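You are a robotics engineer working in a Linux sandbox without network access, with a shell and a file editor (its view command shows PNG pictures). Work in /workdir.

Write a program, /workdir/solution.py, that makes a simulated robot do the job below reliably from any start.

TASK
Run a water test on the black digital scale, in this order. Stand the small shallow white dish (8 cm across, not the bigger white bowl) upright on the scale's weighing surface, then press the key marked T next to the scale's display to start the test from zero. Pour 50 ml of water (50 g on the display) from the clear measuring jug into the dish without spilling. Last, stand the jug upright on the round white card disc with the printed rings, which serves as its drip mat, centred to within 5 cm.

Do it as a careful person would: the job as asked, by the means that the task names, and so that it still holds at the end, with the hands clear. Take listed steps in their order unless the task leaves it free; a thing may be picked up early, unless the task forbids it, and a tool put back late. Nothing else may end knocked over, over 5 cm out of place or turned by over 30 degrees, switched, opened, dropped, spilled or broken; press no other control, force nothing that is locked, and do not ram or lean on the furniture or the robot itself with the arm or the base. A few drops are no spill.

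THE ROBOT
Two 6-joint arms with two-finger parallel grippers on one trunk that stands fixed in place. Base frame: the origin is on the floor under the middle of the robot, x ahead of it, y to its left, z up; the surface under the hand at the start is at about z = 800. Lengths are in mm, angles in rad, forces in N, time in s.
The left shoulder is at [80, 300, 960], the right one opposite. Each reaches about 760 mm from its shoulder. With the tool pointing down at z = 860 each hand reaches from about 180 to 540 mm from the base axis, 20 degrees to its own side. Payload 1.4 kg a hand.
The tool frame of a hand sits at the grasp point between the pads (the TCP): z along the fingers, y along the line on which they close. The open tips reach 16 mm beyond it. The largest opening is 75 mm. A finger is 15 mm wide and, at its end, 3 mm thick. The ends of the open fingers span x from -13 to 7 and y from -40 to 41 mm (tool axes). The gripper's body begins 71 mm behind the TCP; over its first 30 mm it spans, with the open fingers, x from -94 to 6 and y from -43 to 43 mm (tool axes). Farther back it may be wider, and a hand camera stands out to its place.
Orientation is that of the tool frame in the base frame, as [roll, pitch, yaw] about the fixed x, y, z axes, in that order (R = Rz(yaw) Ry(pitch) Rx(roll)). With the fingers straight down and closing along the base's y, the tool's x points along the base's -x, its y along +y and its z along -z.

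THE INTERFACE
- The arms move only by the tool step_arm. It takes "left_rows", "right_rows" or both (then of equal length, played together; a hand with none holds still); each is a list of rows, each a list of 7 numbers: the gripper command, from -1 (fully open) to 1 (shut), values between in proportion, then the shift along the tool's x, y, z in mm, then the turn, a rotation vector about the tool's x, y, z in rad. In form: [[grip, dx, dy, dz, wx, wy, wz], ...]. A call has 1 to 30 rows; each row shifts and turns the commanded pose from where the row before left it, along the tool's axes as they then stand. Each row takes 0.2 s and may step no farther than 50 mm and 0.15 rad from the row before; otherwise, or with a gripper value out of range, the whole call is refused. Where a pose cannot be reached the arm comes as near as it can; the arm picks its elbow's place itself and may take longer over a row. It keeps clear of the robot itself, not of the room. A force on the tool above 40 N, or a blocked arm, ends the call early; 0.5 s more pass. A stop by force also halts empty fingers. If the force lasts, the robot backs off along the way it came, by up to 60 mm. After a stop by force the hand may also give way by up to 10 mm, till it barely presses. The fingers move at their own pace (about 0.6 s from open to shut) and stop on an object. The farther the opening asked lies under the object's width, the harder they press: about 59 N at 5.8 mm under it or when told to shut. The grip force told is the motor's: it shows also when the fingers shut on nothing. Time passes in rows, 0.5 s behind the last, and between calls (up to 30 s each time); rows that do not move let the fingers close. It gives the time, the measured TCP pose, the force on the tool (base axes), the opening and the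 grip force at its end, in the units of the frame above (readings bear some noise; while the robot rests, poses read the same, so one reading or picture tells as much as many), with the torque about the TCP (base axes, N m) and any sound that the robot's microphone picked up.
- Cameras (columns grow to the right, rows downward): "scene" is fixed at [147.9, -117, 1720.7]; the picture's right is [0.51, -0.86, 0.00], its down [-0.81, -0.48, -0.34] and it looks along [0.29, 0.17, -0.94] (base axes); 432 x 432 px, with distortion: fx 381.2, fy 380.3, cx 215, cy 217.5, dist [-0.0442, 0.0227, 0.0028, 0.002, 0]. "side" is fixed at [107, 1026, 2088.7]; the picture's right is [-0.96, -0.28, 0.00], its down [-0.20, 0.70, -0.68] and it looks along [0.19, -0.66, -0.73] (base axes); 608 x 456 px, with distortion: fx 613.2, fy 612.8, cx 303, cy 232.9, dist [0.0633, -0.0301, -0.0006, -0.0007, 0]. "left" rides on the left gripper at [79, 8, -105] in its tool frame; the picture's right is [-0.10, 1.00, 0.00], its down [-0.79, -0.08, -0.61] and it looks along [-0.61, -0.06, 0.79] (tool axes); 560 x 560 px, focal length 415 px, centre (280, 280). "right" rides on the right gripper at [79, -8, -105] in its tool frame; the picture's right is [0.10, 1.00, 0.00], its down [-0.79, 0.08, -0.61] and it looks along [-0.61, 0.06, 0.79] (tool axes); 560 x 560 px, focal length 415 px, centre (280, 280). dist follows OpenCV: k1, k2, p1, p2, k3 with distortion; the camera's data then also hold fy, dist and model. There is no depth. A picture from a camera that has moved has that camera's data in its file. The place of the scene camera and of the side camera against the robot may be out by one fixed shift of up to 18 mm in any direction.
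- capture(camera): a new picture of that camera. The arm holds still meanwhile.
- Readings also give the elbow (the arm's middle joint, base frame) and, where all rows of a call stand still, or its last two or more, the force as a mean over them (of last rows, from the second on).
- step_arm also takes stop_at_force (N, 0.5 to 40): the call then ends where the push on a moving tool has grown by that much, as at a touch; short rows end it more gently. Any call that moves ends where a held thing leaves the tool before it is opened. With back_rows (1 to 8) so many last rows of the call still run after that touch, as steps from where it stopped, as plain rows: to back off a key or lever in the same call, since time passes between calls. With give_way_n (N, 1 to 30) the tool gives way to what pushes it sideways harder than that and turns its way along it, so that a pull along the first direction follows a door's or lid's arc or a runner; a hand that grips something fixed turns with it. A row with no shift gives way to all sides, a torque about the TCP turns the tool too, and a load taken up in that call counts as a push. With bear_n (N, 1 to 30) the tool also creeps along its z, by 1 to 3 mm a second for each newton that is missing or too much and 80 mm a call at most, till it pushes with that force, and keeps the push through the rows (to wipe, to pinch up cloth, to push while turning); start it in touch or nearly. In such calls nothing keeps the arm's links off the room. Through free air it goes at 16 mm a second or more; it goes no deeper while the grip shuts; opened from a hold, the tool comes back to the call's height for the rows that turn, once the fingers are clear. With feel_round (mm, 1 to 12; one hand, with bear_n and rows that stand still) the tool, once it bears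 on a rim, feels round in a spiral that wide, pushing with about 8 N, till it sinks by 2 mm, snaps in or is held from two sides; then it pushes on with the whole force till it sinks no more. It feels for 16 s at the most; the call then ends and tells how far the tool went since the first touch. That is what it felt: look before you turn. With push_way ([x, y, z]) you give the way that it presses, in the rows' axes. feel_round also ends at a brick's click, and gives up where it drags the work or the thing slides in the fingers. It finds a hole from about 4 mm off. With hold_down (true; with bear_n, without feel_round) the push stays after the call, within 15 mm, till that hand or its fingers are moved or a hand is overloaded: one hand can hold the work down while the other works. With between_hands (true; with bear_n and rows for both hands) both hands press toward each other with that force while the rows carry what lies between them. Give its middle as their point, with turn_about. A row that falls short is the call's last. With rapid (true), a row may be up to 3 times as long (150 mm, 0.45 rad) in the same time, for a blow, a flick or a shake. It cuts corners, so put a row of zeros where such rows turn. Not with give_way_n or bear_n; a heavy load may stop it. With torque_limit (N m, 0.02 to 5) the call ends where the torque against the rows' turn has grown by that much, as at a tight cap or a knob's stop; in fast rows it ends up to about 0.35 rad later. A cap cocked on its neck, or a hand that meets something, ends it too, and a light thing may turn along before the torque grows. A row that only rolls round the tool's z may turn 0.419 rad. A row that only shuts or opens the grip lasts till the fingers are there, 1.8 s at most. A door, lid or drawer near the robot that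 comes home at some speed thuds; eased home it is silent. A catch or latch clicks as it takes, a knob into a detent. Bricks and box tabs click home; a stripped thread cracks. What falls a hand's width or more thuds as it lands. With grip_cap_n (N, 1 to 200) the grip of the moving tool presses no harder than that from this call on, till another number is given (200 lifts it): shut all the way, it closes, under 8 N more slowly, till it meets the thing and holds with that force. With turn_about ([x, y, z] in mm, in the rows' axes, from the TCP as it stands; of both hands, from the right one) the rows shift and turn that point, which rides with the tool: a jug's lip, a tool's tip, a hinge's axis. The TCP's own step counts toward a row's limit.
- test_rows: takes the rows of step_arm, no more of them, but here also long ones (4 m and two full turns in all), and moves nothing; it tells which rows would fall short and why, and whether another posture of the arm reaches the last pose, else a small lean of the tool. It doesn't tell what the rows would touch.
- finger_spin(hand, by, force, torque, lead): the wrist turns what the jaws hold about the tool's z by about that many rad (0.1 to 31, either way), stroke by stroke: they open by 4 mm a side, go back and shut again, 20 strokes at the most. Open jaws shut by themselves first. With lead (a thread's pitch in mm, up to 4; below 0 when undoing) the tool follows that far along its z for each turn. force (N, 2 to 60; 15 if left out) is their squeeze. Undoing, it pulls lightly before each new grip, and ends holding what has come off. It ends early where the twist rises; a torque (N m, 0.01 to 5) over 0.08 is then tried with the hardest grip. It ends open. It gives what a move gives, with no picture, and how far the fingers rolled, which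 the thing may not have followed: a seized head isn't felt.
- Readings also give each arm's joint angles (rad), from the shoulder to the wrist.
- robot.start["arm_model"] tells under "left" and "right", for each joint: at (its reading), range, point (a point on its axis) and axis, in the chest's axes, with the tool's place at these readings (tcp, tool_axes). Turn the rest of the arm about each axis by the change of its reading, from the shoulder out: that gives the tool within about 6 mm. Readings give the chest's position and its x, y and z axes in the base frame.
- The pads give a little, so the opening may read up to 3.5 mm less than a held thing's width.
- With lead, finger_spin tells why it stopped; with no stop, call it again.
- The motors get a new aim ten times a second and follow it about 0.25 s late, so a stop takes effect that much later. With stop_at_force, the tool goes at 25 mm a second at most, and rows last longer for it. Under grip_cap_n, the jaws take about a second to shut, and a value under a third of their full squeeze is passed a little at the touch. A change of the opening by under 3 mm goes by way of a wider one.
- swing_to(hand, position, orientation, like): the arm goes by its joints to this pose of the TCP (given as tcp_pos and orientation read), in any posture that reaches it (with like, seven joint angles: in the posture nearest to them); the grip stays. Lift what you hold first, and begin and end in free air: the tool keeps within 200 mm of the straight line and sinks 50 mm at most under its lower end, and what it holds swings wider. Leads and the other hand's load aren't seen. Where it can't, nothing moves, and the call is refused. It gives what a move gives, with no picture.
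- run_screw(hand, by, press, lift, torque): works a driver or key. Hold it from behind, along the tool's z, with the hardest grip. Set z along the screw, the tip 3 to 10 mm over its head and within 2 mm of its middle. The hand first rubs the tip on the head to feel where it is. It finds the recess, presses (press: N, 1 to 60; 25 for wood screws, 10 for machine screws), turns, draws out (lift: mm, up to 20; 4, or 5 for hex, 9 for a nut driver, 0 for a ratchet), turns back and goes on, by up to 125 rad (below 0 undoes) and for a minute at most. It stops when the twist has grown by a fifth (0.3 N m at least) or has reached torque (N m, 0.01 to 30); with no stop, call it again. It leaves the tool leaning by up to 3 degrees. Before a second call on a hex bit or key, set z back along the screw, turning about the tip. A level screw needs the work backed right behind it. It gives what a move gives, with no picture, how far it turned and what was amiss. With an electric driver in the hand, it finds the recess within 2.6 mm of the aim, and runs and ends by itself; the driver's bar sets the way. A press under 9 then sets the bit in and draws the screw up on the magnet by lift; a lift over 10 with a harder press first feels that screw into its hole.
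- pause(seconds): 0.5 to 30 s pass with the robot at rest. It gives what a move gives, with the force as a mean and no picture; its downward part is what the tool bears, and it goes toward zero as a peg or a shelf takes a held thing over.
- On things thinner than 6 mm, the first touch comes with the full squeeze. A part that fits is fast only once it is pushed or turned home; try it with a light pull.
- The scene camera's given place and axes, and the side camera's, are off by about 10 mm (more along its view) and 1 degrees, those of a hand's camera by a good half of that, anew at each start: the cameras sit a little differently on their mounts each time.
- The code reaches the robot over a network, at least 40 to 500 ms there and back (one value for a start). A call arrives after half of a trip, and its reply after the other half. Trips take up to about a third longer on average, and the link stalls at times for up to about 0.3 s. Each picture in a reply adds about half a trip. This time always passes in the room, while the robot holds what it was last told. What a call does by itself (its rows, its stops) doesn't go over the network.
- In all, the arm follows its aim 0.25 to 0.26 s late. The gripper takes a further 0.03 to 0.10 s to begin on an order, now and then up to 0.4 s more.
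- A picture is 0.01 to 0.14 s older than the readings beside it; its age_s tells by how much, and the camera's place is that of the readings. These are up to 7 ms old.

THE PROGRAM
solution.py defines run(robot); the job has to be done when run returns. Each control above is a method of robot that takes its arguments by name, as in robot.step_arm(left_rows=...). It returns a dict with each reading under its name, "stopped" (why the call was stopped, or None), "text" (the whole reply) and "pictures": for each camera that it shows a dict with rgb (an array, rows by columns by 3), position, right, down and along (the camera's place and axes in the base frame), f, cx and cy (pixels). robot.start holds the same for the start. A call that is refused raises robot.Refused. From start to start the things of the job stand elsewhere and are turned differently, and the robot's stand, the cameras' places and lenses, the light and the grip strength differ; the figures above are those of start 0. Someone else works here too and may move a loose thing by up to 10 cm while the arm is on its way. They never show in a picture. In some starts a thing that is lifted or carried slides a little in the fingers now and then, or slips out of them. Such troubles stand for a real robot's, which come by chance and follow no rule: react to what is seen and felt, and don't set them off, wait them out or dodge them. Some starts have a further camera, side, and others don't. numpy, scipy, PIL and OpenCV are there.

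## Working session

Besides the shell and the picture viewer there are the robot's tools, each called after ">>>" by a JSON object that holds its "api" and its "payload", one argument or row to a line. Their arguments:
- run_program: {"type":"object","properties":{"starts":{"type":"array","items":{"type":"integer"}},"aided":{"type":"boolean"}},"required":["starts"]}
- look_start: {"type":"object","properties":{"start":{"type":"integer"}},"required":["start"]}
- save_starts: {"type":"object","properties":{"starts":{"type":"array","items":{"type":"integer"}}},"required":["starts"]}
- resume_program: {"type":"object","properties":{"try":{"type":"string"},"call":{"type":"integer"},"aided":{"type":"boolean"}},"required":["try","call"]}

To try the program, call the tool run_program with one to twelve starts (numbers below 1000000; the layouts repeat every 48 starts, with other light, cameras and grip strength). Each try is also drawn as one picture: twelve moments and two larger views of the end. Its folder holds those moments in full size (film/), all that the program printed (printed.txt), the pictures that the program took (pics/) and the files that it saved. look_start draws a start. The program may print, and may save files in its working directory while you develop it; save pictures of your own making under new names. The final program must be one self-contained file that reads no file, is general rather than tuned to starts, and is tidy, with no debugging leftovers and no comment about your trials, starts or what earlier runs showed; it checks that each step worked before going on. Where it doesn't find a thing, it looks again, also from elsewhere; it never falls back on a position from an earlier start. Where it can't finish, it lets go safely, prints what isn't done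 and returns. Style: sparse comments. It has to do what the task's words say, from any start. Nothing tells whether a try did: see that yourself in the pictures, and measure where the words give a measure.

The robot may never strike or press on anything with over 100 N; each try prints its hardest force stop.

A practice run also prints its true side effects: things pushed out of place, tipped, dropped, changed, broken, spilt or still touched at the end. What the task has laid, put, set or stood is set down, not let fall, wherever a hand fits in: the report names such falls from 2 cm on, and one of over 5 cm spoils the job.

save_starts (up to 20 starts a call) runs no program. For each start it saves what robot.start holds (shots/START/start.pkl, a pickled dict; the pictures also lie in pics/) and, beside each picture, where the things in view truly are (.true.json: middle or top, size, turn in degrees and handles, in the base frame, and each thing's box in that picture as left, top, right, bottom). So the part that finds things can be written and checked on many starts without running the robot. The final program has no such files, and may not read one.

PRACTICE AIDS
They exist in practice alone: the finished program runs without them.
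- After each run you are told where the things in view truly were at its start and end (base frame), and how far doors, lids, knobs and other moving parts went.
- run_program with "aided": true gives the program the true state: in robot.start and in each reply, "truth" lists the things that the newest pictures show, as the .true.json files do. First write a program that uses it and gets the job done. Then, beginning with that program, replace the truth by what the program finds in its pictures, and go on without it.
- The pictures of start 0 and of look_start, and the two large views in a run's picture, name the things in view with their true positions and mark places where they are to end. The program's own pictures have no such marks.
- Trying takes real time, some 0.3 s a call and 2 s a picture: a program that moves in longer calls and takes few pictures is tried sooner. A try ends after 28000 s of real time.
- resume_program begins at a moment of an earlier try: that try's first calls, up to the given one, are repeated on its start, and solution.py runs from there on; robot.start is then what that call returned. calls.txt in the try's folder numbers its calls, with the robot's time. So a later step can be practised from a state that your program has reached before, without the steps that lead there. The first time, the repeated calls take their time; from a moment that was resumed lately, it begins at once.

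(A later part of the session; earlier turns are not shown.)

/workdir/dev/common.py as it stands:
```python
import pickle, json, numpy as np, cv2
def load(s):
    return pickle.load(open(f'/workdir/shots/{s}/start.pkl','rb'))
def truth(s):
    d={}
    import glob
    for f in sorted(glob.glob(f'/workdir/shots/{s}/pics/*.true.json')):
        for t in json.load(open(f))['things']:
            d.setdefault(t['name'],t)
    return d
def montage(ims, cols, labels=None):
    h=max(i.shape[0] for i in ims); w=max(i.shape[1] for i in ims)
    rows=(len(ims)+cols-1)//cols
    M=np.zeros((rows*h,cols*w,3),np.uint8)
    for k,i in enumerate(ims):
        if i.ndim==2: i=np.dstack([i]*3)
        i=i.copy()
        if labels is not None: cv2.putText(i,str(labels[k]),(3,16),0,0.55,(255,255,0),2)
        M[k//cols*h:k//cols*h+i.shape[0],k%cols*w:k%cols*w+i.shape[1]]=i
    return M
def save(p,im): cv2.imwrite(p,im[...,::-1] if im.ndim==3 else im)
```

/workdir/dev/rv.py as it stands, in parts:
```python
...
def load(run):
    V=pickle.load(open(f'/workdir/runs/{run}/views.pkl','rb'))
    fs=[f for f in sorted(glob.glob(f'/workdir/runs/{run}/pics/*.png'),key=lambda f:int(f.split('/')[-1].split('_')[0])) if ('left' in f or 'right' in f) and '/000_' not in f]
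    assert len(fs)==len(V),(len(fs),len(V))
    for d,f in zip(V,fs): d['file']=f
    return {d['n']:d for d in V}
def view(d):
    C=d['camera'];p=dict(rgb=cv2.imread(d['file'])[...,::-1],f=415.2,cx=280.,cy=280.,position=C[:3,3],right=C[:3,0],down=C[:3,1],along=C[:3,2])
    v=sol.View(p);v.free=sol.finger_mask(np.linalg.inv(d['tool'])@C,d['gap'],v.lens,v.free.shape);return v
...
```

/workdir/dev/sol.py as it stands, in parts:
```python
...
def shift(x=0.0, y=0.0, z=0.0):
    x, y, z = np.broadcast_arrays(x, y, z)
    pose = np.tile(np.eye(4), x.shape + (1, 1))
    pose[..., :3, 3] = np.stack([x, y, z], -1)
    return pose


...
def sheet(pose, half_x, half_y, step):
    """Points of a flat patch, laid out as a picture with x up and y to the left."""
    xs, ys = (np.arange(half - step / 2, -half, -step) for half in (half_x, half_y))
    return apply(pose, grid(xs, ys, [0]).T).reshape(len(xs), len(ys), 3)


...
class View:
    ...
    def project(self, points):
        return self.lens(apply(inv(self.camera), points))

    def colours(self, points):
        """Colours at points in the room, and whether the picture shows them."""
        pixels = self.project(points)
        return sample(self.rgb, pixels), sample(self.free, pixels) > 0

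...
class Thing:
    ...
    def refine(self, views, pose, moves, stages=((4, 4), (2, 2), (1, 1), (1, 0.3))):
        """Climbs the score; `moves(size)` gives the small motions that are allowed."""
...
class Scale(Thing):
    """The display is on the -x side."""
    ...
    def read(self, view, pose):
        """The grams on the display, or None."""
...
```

```bash
cd /workdir/runs; sed -n '12,135p' 017_start0/log.txt | cut -c1-150 | grep -v 'g 0 aim [5-7]'
```

```text
  72.9 #49  place_dish
  72.9 #49    locate left dish
  97.1 #52      search dish 0.81 err [-1.7 -0.7  0. ] tilt 0/0
  97.1 #52    grasp left dish  left
 102.0 #55        refine dish 0.81 err [-2.5 -0.8  0. ] tilt 0/0
 104.5 #58        refine dish 0.77 err [-0.7 -2.   0. ] tilt 0/0
 104.5 #59      MOVED dip dish [378.0, 207.0, 815.0] 29.0 -> [439.0, 198.0, 815.0] 32.0 0
 106.2 #60      MOVED dip dish [439.0, 198.0, 815.0] 32.0 -> [469.0, 194.0, 815.0] 32.0 0
 107.0 #61        refine dish 0.20 err [-95.7 -27.5   0. ] tilt 0/0
 107.0 #61        FAIL the dish is not where it was
 109.5 #62  place_dish
 109.5 #62    locate left dish
 112.6 #65      search dish 0.77 err [-1.4 -0.3  0. ] tilt 0/0
 115.7 #68      search dish 0.79 err [-1.7 -1.3  0. ] tilt 0/0
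 115.7 #68    grasp left dish  left
 119.0 #71        refine dish 0.80 err [-1.9 -0.5  0. ] tilt 0/0
 121.5 #74        refine dish 0.74 err [ 0.2 -1.4  0. ] tilt 0/0
 124.1 #77        refine dish 0.77 err [ 1.6 -2.5  0. ] tilt 0/0
 126.6 #80        refine dish 0.76 err [ 1.9 -2.6  0. ] tilt 0/0
 128.3 #81      settled off [ 0.  -0.2  0.4] [ 0.1 -0.  -0.3] gap 29.4
 131.8 #82      opening 0 off [ 1.9 -0.9  1.2] [-0.1 -0.3 -0.3] gap 3.5 held err [-3.2  2.3 -3.6] tilt 0/13 [792.0, 848.0]
 133.4 #83    grasped off [ 3.1 -0.9  1.9] [-0.3 -0.6 -0.2] gap 3.5 held err [-2.9  3.3 -3.7] tilt 1/13 [793.0, 849.0]
 139.4 #84    carried off [-0.4  0.2  4.1] [-0.2 -0.   0. ] gap 2.9 held err [-6.7  3.9 -4.9] tilt 0/13 [830.0, 885.0]
 140.5 #86      fit dish 0.33 err [ -6.5  -2.2 -16.2] tilt 2/13
 140.5 #86    measured off [-0.4  0.2  4.2] [-0.2 -0.   0. ] gap 2.9 held err [-6.7  3.9 -4.8] tilt 0/13 [830.0, 885.0]
 140.5 #86    set_down left 
 142.3 #87      carried off [-1.4  0.3 -0.4] [-0.1  0.   0.1] gap 2.9 held err [-6.7  4.  -4.3] tilt 0/13 [823.0, 878.0]
 142.3 #87      settled off [-1.4  0.3 -0.4] [-0.1  0.   0.1] gap 2.9 held err [-6.7  4.  -4.3] tilt 0/13 [823.0, 878.0]
 145.7 #90          MOVED dip dish [660.0, 34.0, 838.0] 17.0 -> [664.0, 33.0, 833.0] 17.0 0
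 148.0 #90        opening 30.0 off [-0.5 -1.8  2.8] [-0.3 -0.3 -0.1] gap 29.8
 148.0 #91        MOVED dip dish [664.0, 33.0, 833.0] 17.0 -> [661.0, 33.0, 833.0] 15.0 0
 150.5 #91      released ['err [-6.3  5.7  0. ] tilt 0/0']
 150.5 #91    locate left dish
 152.9 #94      search dish 0.78 err [-3.3  0.7  0. ] tilt 0/0
 152.9 #94  tare
 152.9 #94    watch
 156.3 #97      search scale 0.87 err [-3.9 -0.8  0.2]
 161.2 #100    settled off [ 0.9 -0.7  0.4] [-0.2 -0.1  0.1] gap 0.0
 162.2 #101    TEXT heard: click
 163.7 #102    watch
 166.8 #105      search scale 0.88 err [-3.9  0.3  0.4]
 166.8 #106    g 0
 166.8 #107    g 0
 166.8 #107  pour
 166.8 #107    take_jug
 173.0 #108      locate right jug 
 181.4 #114        search jug 0.57 err [-1.   0.7  0.5] tilt 0/0 yaw -0
 181.4 #114      grasp right jug  left
 192.6 #119          refine jug 0.56 err [-0.4 -0.9  0.5] tilt 0/0 yaw -0
 195.1 #121          refine jug 0.57 err [-0.4 -0.9  0.5] tilt 0/0 yaw -0
 197.4 #123          refine jug 0.56 err [-0.4 -0.2  0.5] tilt 0/0 yaw -1
 198.9 #125          refine jug 0.55 err [-0.4 -0.2  0.5] tilt 0/0 yaw -1
 200.4 #127          refine jug 0.54 err [-0.3 -0.7  0.5] tilt 0/0 yaw 0
 201.7 #128        settled off [-0.5  0.5 -1.1] [0.1 0.1 0.2] gap 35.8
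 203.9 #129        opening 0 off [ 0.6  0.3 -0.5] [ 1.1  0.4 -0.3] gap 9.6 held err [ 1.  -0.6  0.7] tilt 1/0 yaw -1 [800.0, 946.0]
 210.2 #131      grasped off [-0.2  2.3 -0.7] [1.4 0.6 0.1] gap 9.6 held err [-1.4  0.3 -0.1] tilt 2/1 yaw -2 [799.0, 948.0]
 215.5 #132    carried off [0.8 1.5 3.6] [ 0.1 -0.8  0.1] gap 9.6 held err [-3.7  1.2 -3.5] tilt 1/3 yaw -2 [833.0, 989.0]
 215.5 #132    watch 
 221.4 #135      search scale 0.89 err [-2.6 -0.6 -0.1]
 221.4 #135    search dish 0.73 err [-1.7 -0.6  0. ] tilt 0/0
 221.4 #136      fit jug 0.45 err [-3.8  0.4  1. ] tilt 2/3 yaw -8
 221.4 #136    measured off [0.8 1.5 3.6] [ 0.1 -0.8  0.1] gap 9.6 held err [-3.8  0.4  1. ] tilt 2/3 yaw -8 [833.0, 989.0]
 226.8 #139    settled off [-0.1  0.4 -2.1] [-0.3  0.3  0.1] gap 9.6 held err [-3.2  2.4 -1.1] tilt 20/21 yaw -9 [819.0, 1021.0]
 226.8 #140      fit jug 0.40 err [-4.   3.5  3.9] tilt 21/21 yaw -1
 226.8 #140    measured off [-0.1  0.4 -2.1] [-0.3  0.3  0.1] gap 9.6 held err [-4.   3.5  3.9] tilt 21/21 yaw -1 [819.0, 1021.0]
 231.5 #143    settled off [0.7 0.6 2.6] [ 0.1 -0.2  0.1] gap 9.6 held err [-4.7  7.6  3.1] tilt 38/38 yaw -1 [817.0, 1039.0]
 231.5 #144      fit jug 0.35 err [-1.5  0.4  0.1] tilt 38/38 yaw -2
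 231.5 #144    measured off [0.7 0.6 2.6] [ 0.1 -0.2  0.1] gap 9.6 held err [-4.7  7.6  3.1] tilt 38/38 yaw -1 [817.0, 1039.0]
 231.5 #145    g 0 aim 38.00 at 37.82 err [-4.7  7.6  3.1] tilt 38/38 yaw -1
 231.5 #145    dose   
 233.2 #147      g 0 aim 40.00 at 40.26 err [-4.1  8.   2.8] tilt 40/41 yaw -1
 234.3 #149      g 0 aim 40.80 at 40.83 err [-4.6  9.1  3. ] tilt 41/41 yaw -1
 235.6 #151      g 0 aim 41.60 at 41.57 err [-3.6  7.4  2.4] tilt 42/42 yaw -1
 236.8 #153      g 0 aim 42.40 at 42.69 err [-4.1  9.4  2.3] tilt 43/43 yaw -1
 238.0 #155      g 0 aim 43.20 at 43.27 err [-4.3  8.6  2.1] tilt 43/44 yaw -1
 239.2 #157      g 0 aim 44.00 at 44.19 err [-3.8  9.1  1.5] tilt 44/44 yaw -1
 240.3 #159      g 0 aim 44.80 at 44.85 err [-4.4  9.6  2.2] tilt 45/45 yaw -1
 241.5 #161      g 0 aim 45.60 at 45.69 err [-4.4  9.5  1.5] tilt 46/46 yaw -0
 242.8 #163      g 0 aim 46.40 at 46.47 err [-3.9  9.9  2.1] tilt 46/47 yaw -1
 243.9 #165      g 0 aim 47.20 at 47.40 err [-3.9  9.6  1.7] tilt 47/48 yaw -0
 245.2 #167      g 0 aim 48.00 at 48.04 err [-3.3 10.4  1.4] tilt 48/48 yaw -1
 246.4 #169      g 0 aim 48.80 at 48.84 err [-4.  10.2  0.9] tilt 49/49 yaw -1
 247.5 #171      g 0 aim 49.60 at 49.76 err [-3.3 10.   1.3] tilt 50/50 yaw -0
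 253.4 #181      g 7 aim 53.60 at 53.96 err [-4.1 10.2  0.8] tilt 54/54 yaw -1
 254.6 #183      g 13 aim 53.60 at 53.96 err [-4.1 10.2 -0.1] tilt 54/54 yaw -1
 255.8 #185      g 17 aim 53.60 at 53.96 err [-4.  10.3 -0. ] tilt 54/54 yaw -1
 256.9 #187      g 20 aim 53.30 at 53.42 err [-3.7 10.1 -0.1] tilt 53/54 yaw -1
 258.0 #189      g 22 aim 53.30 at 53.52 err [-3.6  9.9 -0.3] tilt 54/54 yaw -1
 259.2 #191      g 23 aim 53.30 at 53.52 err [-3.6  9.9 -0.3] tilt 54/54 yaw -1
 260.3 #193      g 25 aim 53.30 at 53.52 err [-3.6  9.9 -0.3] tilt 54/54 yaw -1
 261.5 #195      g 27 aim 53.55 at 53.59 err [-3.7 10.  -0.1] tilt 54/54 yaw -1
 262.8 #197      g 28 aim 53.80 at 53.86 err [-3.8 10.5  0.7] tilt 54/54 yaw -0
 264.0 #199      g 29 aim 54.05 at 53.88 err [-3.8 10.7 -0.3] tilt 54/54 yaw -1
 265.1 #201      g 30 aim 54.30 at 53.97 err [-3.9 11.   0.6] tilt 54/54 yaw -1
 266.3 #203      g 31 aim 54.55 at 54.68 err [-3.4 10.3 -0. ] tilt 55/55 yaw -0
 267.5 #205      g 33 aim 54.80 at 54.55 err [-3.3 11.2  0.2] tilt 55/55 yaw -1
 268.7 #207      g 35 aim 55.05 at 55.25 err [-3.5 10.7  0.6] tilt 55/55 yaw -1
 269.8 #209      g 41 aim 55.05 at 55.25 err [-3.5 10.8 -0.3] tilt 55/55 yaw -1
 271.1 #211      g 44 aim 54.75 at 54.68 err [-3.6 11.3 -0.4] tilt 55/55 yaw -1
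 272.3 #213      g 45 aim 54.45 at 54.31 err [-3.6 10.8 -0.9] tilt 54/54 yaw -1
 273.5 #215      g 45 aim 54.15 at 54.25 err [-4.  11.7 -1.6] tilt 54/54 yaw -1
 274.7 #217      g 45 aim 54.15 at 54.14 err [-3.6 10.9 -1.3] tilt 54/54 yaw -1
 275.9 #219      g -5 aim 54.40 at 54.29 err [-3.5 10.1 -0.9] tilt 54/54 yaw -2
 277.1 #221      g -5 aim 55.20 at 54.96 err [-3.9 10.2 -0.1] tilt 55/55 yaw -1
 278.3 #223      g 48 aim 56.00 at 55.65 err [-3.8 11.2  0.1] tilt 56/56 yaw -1
 279.5 #225      g 53 aim 56.00 at 55.65 err [-3.7 11.3  0.1] tilt 56/56 yaw -1
 283.3 #228    g -6 aim 51.00 at 51.45 err [-4.   9.9 -0.1] tilt 51/51 yaw -2
 283.3 #229    g -6 aim 51.00 at 51.45 err [-4.   9.9 -0.1] tilt 51/51 yaw -2
 283.3 #230    g -6 aim 51.00 at 51.45 err [-4.   9.9 -0.1] tilt 51/51 yaw -2
 283.3 #230    dose   
 285.0 #232      g -6 aim 53.00 at 53.36 err [-3.3 11.   0.6] tilt 53/53 yaw -2
 286.1 #234      g -6 aim 53.80 at 53.95 err [-3.8 10.7  0.9] tilt 54/54 yaw -1
 287.3 #236      g -6 aim 54.60 at 54.44 err [-3.6 10.4  0.4] tilt 54/54 yaw -1
 288.5 #238      g -6 aim 55.40 at 54.91 err [-4.3 11.  -0.6] tilt 55/55 yaw -1
 289.7 #240      g -7 aim 56.20 at 55.93 err [-3.3 11.4 -0.1] tilt 56/56 yaw -1
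 290.8 #242      g -2 aim 57.00 at 56.63 err [-3.3 10.9 -1. ] tilt 57/57 yaw -1
 292.0 #244      g -9 aim 57.25 at 56.43 err [-3.4 10.9 -0.8] tilt 56/57 yaw -2
 293.2 #246      g -4 aim 58.05 at 57.13 err [-3.8 11.  -1.1] tilt 57/57 yaw -1
 294.3 #248      g -2 aim 58.30 at 57.72 err [-3.5 11.4 -0.7] tilt 58/58 yaw -1
```

```bash
cd /workdir/runs; grep -n -A42 'pour$' 017_start3/log.txt | sed -n '28,100p' | cut -c1-160
```

```text
81- 263.7 #163        settled off [ 1.2 -0.2  0.2] [ 0.   0.1 -0.4] gap 36.0
82- 266.1 #164        opening 0 off [1.  0.1 0.5] [ 0.9  0.7 -0.8] gap 9.7 held err [ 1.3 -1.2  1.6] tilt 1/0 yaw -1 [800.0, 946.0]
83- 271.2 #166      grasped off [-1.3  0.9 -0. ] [ 1.1  1.1 -0.7] gap 9.6 held err [-1.1 -0.4  1.7] tilt 2/1 yaw -2 [800.0, 947.0]
84- 277.1 #167    carried off [-1.4  0.8  5.1] [ 0.4 -0.7 -0.2] gap 9.6 held err [-2.8 -0.8 -1.7] tilt 1/3 yaw -2 [833.0, 988.0]
85- 277.1 #167    watch 
86- 283.2 #170      search scale 0.79 err [-3.5 -0.8 -0.4]
87- 283.2 #170    search dish 0.75 err [-3.3 -2.7  0. ] tilt 0/0
88- 283.2 #171      fit jug 0.51 err [-3.  -0.6 -0.3] tilt 2/3 yaw 0
89- 283.2 #171    measured off [-1.4  0.8  5.1] [ 0.4 -0.7 -0.2] gap 9.6 held err [-3.  -0.6 -0.3] tilt 2/3 yaw 0 [833.0, 988.0]
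90- 287.2 #172    settled off [-1.8 -0.6 -0.4] [-0.  -0.1  0.1] gap 9.7 held err [-2.3  1.4 -2. ] tilt 20/21 yaw 1 [823.0, 1022.0]
91- 287.2 #173      fit jug 0.53 err [-4.   0.9  0.1] tilt 20/21 yaw -0
92- 287.2 #173    measured off [-1.8 -0.6 -0.4] [-0.  -0.1  0.1] gap 9.7 held err [-4.   0.9  0.1] tilt 20/21 yaw -0 [824.0, 1022.0]
93- 291.1 #175    settled off [-1.3  0.1  1.3] [-0.2  0.1  0. ] gap 9.7 held err [-3.2  2.8 -0.6] tilt 38/39 yaw 1 [818.0, 1041.0]
94- 291.1 #176      fit jug 0.46 err [-3.2 -0.1 -0.7] tilt 39/39 yaw 0
95- 291.1 #176    measured off [-1.3  0.1  1.3] [-0.2  0.1  0. ] gap 9.7 held err [-3.2 -0.1 -0.7] tilt 39/39 yaw 0 [818.0, 1041.0]
96- 291.1 #177    g 0 aim 38.52 at 38.74 err [-3.2 -0.1 -0.7] tilt 39/39 yaw 0
--
141: 360.8 #260  pour
142- 360.8 #260    take_jug
143- 365.7 #261      locate right jug 
144- 376.0 #267        search jug 0.54 err [-2.4 -1.9  0.5] tilt 0/0 yaw 0
145- 376.0 #267      grasp right jug  left
146- 385.0 #272          refine jug 0.48 err [ 2.  -5.9  0.5] tilt 0/0 yaw -1
147- 387.6 #274          refine jug 0.49 err [ 1.8 -5.6  0.5] tilt 0/0 yaw -1
148- 390.0 #276          refine jug 0.49 err [ 1.8 -5.2  0.5] tilt 0/0 yaw -2
149- 391.6 #278          refine jug 0.48 err [ 1.6 -4.9  0.5] tilt 0/0 yaw -1
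150- 393.0 #280          refine jug 0.48 err [ 0.2 -7.3  0.5] tilt 0/0 yaw 0
151- 397.3 #284        settled off [ 0.5 -0.9  2.4] [-0.5 -0.5  0.1] gap 35.6
152- 399.6 #285        opening 0 off [-0.3 -1.5  2.3] [ 0.3 -0.6 -0.4] gap 9.6 held err [-2.  -3.5  2.3] tilt 1/0 yaw 0 [800.0, 945.0]
153- 406.5 #287      grasped off [-1.2  0.1  1.1] [ 0.9 -0.5 -0.3] gap 9.5 held err [-3.1 -1.7  2. ] tilt 1/0 yaw 0 [800.0, 946.0]
154- 414.9 #289    carried off [ 1.5 -0.1  8. ] [ 1.1 -1.5 -0. ] gap 9.6 held err [-4.8 -0.7 -1.5] tilt 2/2 yaw -0 [839.0, 990.0]
155- 414.9 #289    watch 
156- 421.0 #292      search scale 0.81 err [-3.6 -0.2 -0.5]
157- 421.0 #292    search dish 0.74 err [-3.6 -1.4  0. ] tilt 0/0
158- 421.0 #293      fit jug 0.50 err [-4.3  1.1  0.7] tilt 1/2 yaw -3
159- 421.0 #293    measured off [ 1.5 -0.1  8. ] [ 1.1 -1.5 -0. ] gap 9.6 held err [-4.3  1.1  0.7] tilt 1/2 yaw -3 [839.0, 990.0]
160- 425.8 #295    settled off [ 0.3 -0.2  1.4] [-0.1 -0.5 -0.3] gap 9.6 held err [-4.4  1.9 -2.2] tilt 20/20 yaw -4 [827.0, 1023.0]
161- 425.8 #296      fit jug 0.55 err [-3.3  0.9 -0.7] tilt 19/20 yaw -0
162- 425.8 #296    measured off [ 0.3 -0.2  1.4] [-0.1 -0.5 -0.3] gap 9.6 held err [-3.3  0.9 -0.7] tilt 19/20 yaw -0 [827.0, 1023.0]
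163- 430.7 #299    settled off [0.7 0.9 2.8] [ 0.4 -0.5 -0.2] gap 9.6 held err [-3.5  3.3 -1.4] tilt 38/39 yaw 0 [821.0, 1045.0]
164- 430.7 #300      fit jug 0.46 err [-2.6 -1.  -1. ] tilt 38/39 yaw -1
165- 430.7 #300    measured off [0.7 0.9 2.8] [ 0.4 -0.5 -0.2] gap 9.6 held err [-2.6 -1.  -1. ] tilt 38/39 yaw -1 [821.0, 1045.0]
166- 430.7 #301    g 48 aim 38.60 at 38.16 err [-2.6 -1.  -1. ] tilt 38/39 yaw -1
167- 430.7 #301    dose   
168- 432.4 #303      g 48 aim 40.00 at 40.16 err [-2.9 -0.3 -1.1] tilt 40/41 yaw -0
169- 433.6 #305      g 48 aim 40.30 at 40.10 err [-3.  -1.  -1.8] tilt 40/41 yaw -1
170- 434.9 #307      g 48 aim 40.60 at 40.18 err [-3.6 -0.2 -1.5] tilt 40/41 yaw -0
171- 436.1 #309      g 48 aim 40.90 at 41.08 err [-2.9 -0.2 -1.3] tilt 41/41 yaw -0
172- 437.3 #311      g 48 aim 41.20 at 41.10 err [-2.9 -0.1 -1.3] tilt 41/41 yaw -0
173- 438.6 #313      g 48 aim 41.50 at 41.90 err [-2.9 -0.3 -1.7] tilt 42/42 yaw 0
174- 439.8 #315      g 48 aim 41.80 at 41.90 err [-2.8 -0.2 -1.7] tilt 42/42 yaw 0
175- 441.1 #317      g 48 aim 42.10 at 42.59 err [-3.3 -0.7 -2. ] tilt 43/43 yaw -1
176- 442.4 #319      g 48 aim 42.40 at 42.59 err [-3.2 -0.7 -1.9] tilt 43/43 yaw -1
177- 443.6 #321      g 48 aim 42.70 at 43.00 err [-2.8 -0.3 -2.2] tilt 43/43 yaw -0
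178- 444.8 #323      g 48 aim 43.00 at 43.00 err [-2.7 -0.3 -2. ] tilt 43/43 yaw -0
179- 446.1 #325      g 48 aim 43.30 at 43.62 err [-3.   0.  -1.6] tilt 44/44 yaw -0
180- 447.4 #327      g 48 aim 43.60 at 43.70 err [-3.5 -0.  -1.9] tilt 44/44 yaw -0
181- 448.6 #329      g 48 aim 43.90 at 44.04 err [-2.9 -0.2 -0.9] tilt 44/45 yaw -0
182- 449.9 #331      g 48 aim 44.20 at 44.34 err [-3.2 -0.3 -1.1] tilt 44/45 yaw -0
183- 451.3 #333      g 48 aim 44.50 at 44.95 err [-2.2 -0.4 -1.6] tilt 45/45 yaw -0
--
217: 509.6 #397  pour
218- 509.6 #397    take_jug
219- 514.6 #398      locate right jug 
220- 525.0 #404        search jug 0.53 err [-1.4 -0.5  0.5] tilt 0/0 yaw 1
221- 525.0 #404      grasp right jug  left
222- 534.8 #409          refine jug 0.49 err [ 3.  -4.2  0.5] tilt 0/0 yaw -1
223- 537.4 #411          refine jug 0.49 err [ 2.8 -3.6  0.5] tilt 0/0 yaw -1
224- 539.7 #413          refine jug 0.47 err [ 3.  -2.7  0.5] tilt 0/0 yaw -2
225- 541.2 #415          refine jug 0.47 err [ 2.9 -3.3  0.5] tilt 0/0 yaw -1
226- 542.7 #417          refine jug 0.44 err [ 6.2 -3.6  0.5] tilt 0/0 yaw 10
227- 542.7 #417          FAIL the jug is not where it was
228: 546.8 #418  pour
```

```bash
cd /workdir/dev; cat > t.py <<'E'
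import rv,sol,cv2,numpy as np
from common import *
sc=sol.Scale();ims=[];L=[]
for run,ref,ns in(('017_start0',97,[97]),('017_start0',135,[135,187,211,217,219,221,223,228,240,242,244]),('017_start3',170,range(200,250))):
    V=rv.load(run);P,s=sc.refine([rv.view(V[ref])],V[ref]['poses']['scale'],sc.slides)
    ns=[n for n in ns if n in V and V[n]['hand']=='left'][-12:]
    for n in ns:
        v=rv.view(V[n]);c=v.colours(sol.sheet(P@sol.shift(*sc.DISPLAY),14,32,.25))[0];ims.append(c.astype(np.uint8));L.append(f'{n} {sc.read(v,P)}')
save('m0.png',montage(ims,5,L))
E
python3 t.py; python3 rv.py 3 440 none 017_start0:135,219 017_start3:176
```

```text
(no output)
```

View /workdir/dev/m0.png

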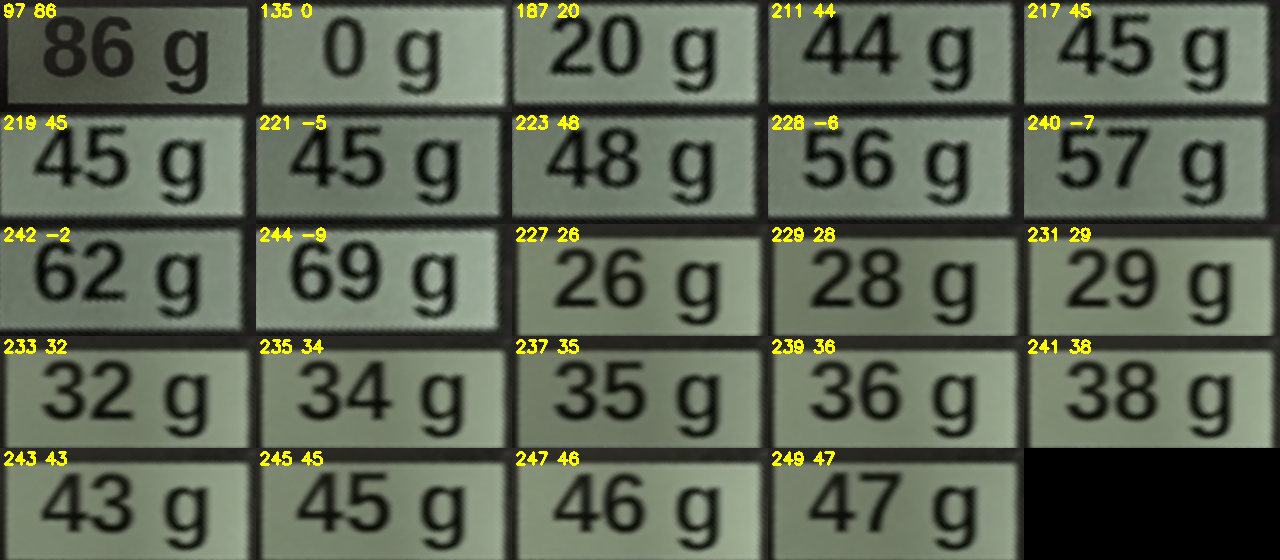

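View /workdir/dev/m.png

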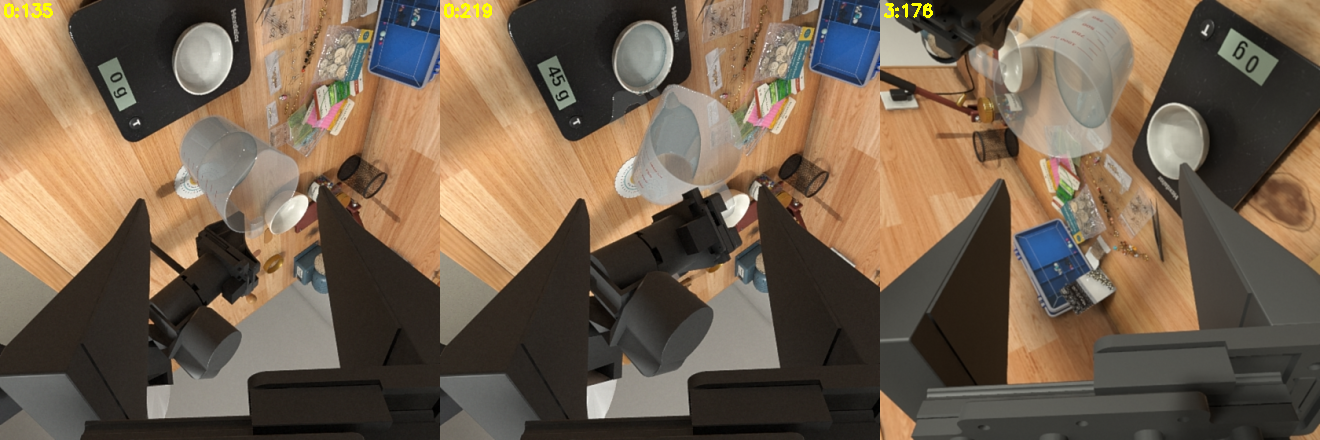

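```bash
cd /workdir/dev; cat > zoom.py <<'E'
import rv,sol,cv2,numpy as np,sys
from common import *
ims=[];L=[];sc=sol.Scale()
for a in sys.argv[1:]:
    run,ns=a.split(':');V=rv.load(run);P=None
    for n in map(int,ns.split(',')):
        d=V[n];v=rv.view(d);P,_=sc.refine([v],d['poses']['scale'],sc.slides)
        c=v.project(d['poses']['dish'][:3,3]+[0,-25,35]);im=cv2.getRectSubPix(v.rgb,(160,160),tuple(map(float,c)))
        ims.append(cv2.resize(np.clip(255*(im/255)**.75,0,255).astype(np.uint8),(256,256),interpolation=cv2.INTER_CUBIC));L.append(f'{n} {sc.read(v,P)}g')
save('m.png',montage(ims,5,L))
E
python3 zoom.py 017_start0:177,179,181,185,189,193,197,203,209,219 017_start3:211,219,229,243,249; grep ' g .* aim' ../runs/017_start3/log.txt | sed -n '17,42p' | cut -c1-100
```

```text
 312.0 #209      g 0 aim 52.00 at 52.31 err [-3.   1.  -1.4] tilt 52/52 yaw -0
 313.3 #211      g 0 aim 52.80 at 52.90 err [-3.5  0.9 -2. ] tilt 53/53 yaw 0
 314.6 #213      g 4 aim 53.60 at 53.51 err [-3.2  1.4 -1.5] tilt 54/54 yaw 0
 315.8 #215      g 9 aim 53.85 at 53.45 err [-3.2  0.5 -1.5] tilt 53/54 yaw 0
 317.1 #217      g 13 aim 53.85 at 53.48 err [-3.1  0.6 -1.4] tilt 53/54 yaw -0
 318.4 #219      g 16 aim 53.85 at 53.48 err [-3.1  0.7 -1.3] tilt 53/54 yaw -0
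 319.6 #221      g 19 aim 53.85 at 53.48 err [-3.   0.8 -1.3] tilt 53/54 yaw -0
 320.9 #223      g 22 aim 53.85 at 53.48 err [-2.9  0.9 -1.2] tilt 53/54 yaw -0
 322.1 #225      g 24 aim 53.85 at 53.48 err [-3.   1.  -1.1] tilt 53/54 yaw -0
 323.5 #227      g 26 aim 53.85 at 53.48 err [-2.9  1.  -1.1] tilt 53/54 yaw -0
 324.7 #229      g 28 aim 53.85 at 53.48 err [-2.9  1.1 -1.1] tilt 53/54 yaw -0
 325.9 #231      g 29 aim 54.10 at 54.26 err [-3.3  1.1 -0.7] tilt 54/54 yaw -1
 327.2 #233      g 32 aim 54.35 at 54.26 err [-2.6  0.6 -1.8] tilt 54/54 yaw 0
 328.6 #235      g 34 aim 54.60 at 54.26 err [-2.6  0.6 -1.5] tilt 54/54 yaw 0
 329.8 #237      g 35 aim 54.60 at 54.26 err [-2.6  0.7 -1.5] tilt 54/54 yaw -1
 331.1 #239      g 36 aim 54.60 at 54.15 err [-2.4  1.  -1.3] tilt 54/54 yaw -1
 332.3 #241      g 38 aim 54.85 at 54.95 err [-2.8  0.9 -1.1] tilt 55/55 yaw -1
 333.6 #243      g 43 aim 55.10 at 54.95 err [-3.3  1.  -1.3] tilt 55/55 yaw -1
 334.9 #245      g 45 aim 54.80 at 54.62 err [-3.2  0.6 -1.6] tilt 55/55 yaw -1
 336.1 #247      g 46 aim 54.50 at 54.67 err [-3.2  0.7 -2. ] tilt 55/55 yaw -1
 337.4 #249      g 47 aim 54.20 at 54.31 err [-2.8 -1.  -2.9] tilt 54/54 yaw -1
 430.7 #301    g 48 aim 38.60 at 38.16 err [-2.6 -1.  -1. ] tilt 38/39 yaw -1
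 432.4 #303      g 48 aim 40.00 at 40.16 err [-2.9 -0.3 -1.1] tilt 40/41 yaw -0
 433.6 #305      g 48 aim 40.30 at 40.10 err [-3.  -1.  -1.8] tilt 40/41 yaw -1
 434.9 #307      g 48 aim 40.60 at 40.18 err [-3.6 -0.2 -1.5] tilt 40/41 yaw -0
 436.1 #309      g 48 aim 40.90 at 41.08 err [-2.9 -0.2 -1.3] tilt 41/41 yaw -0
```

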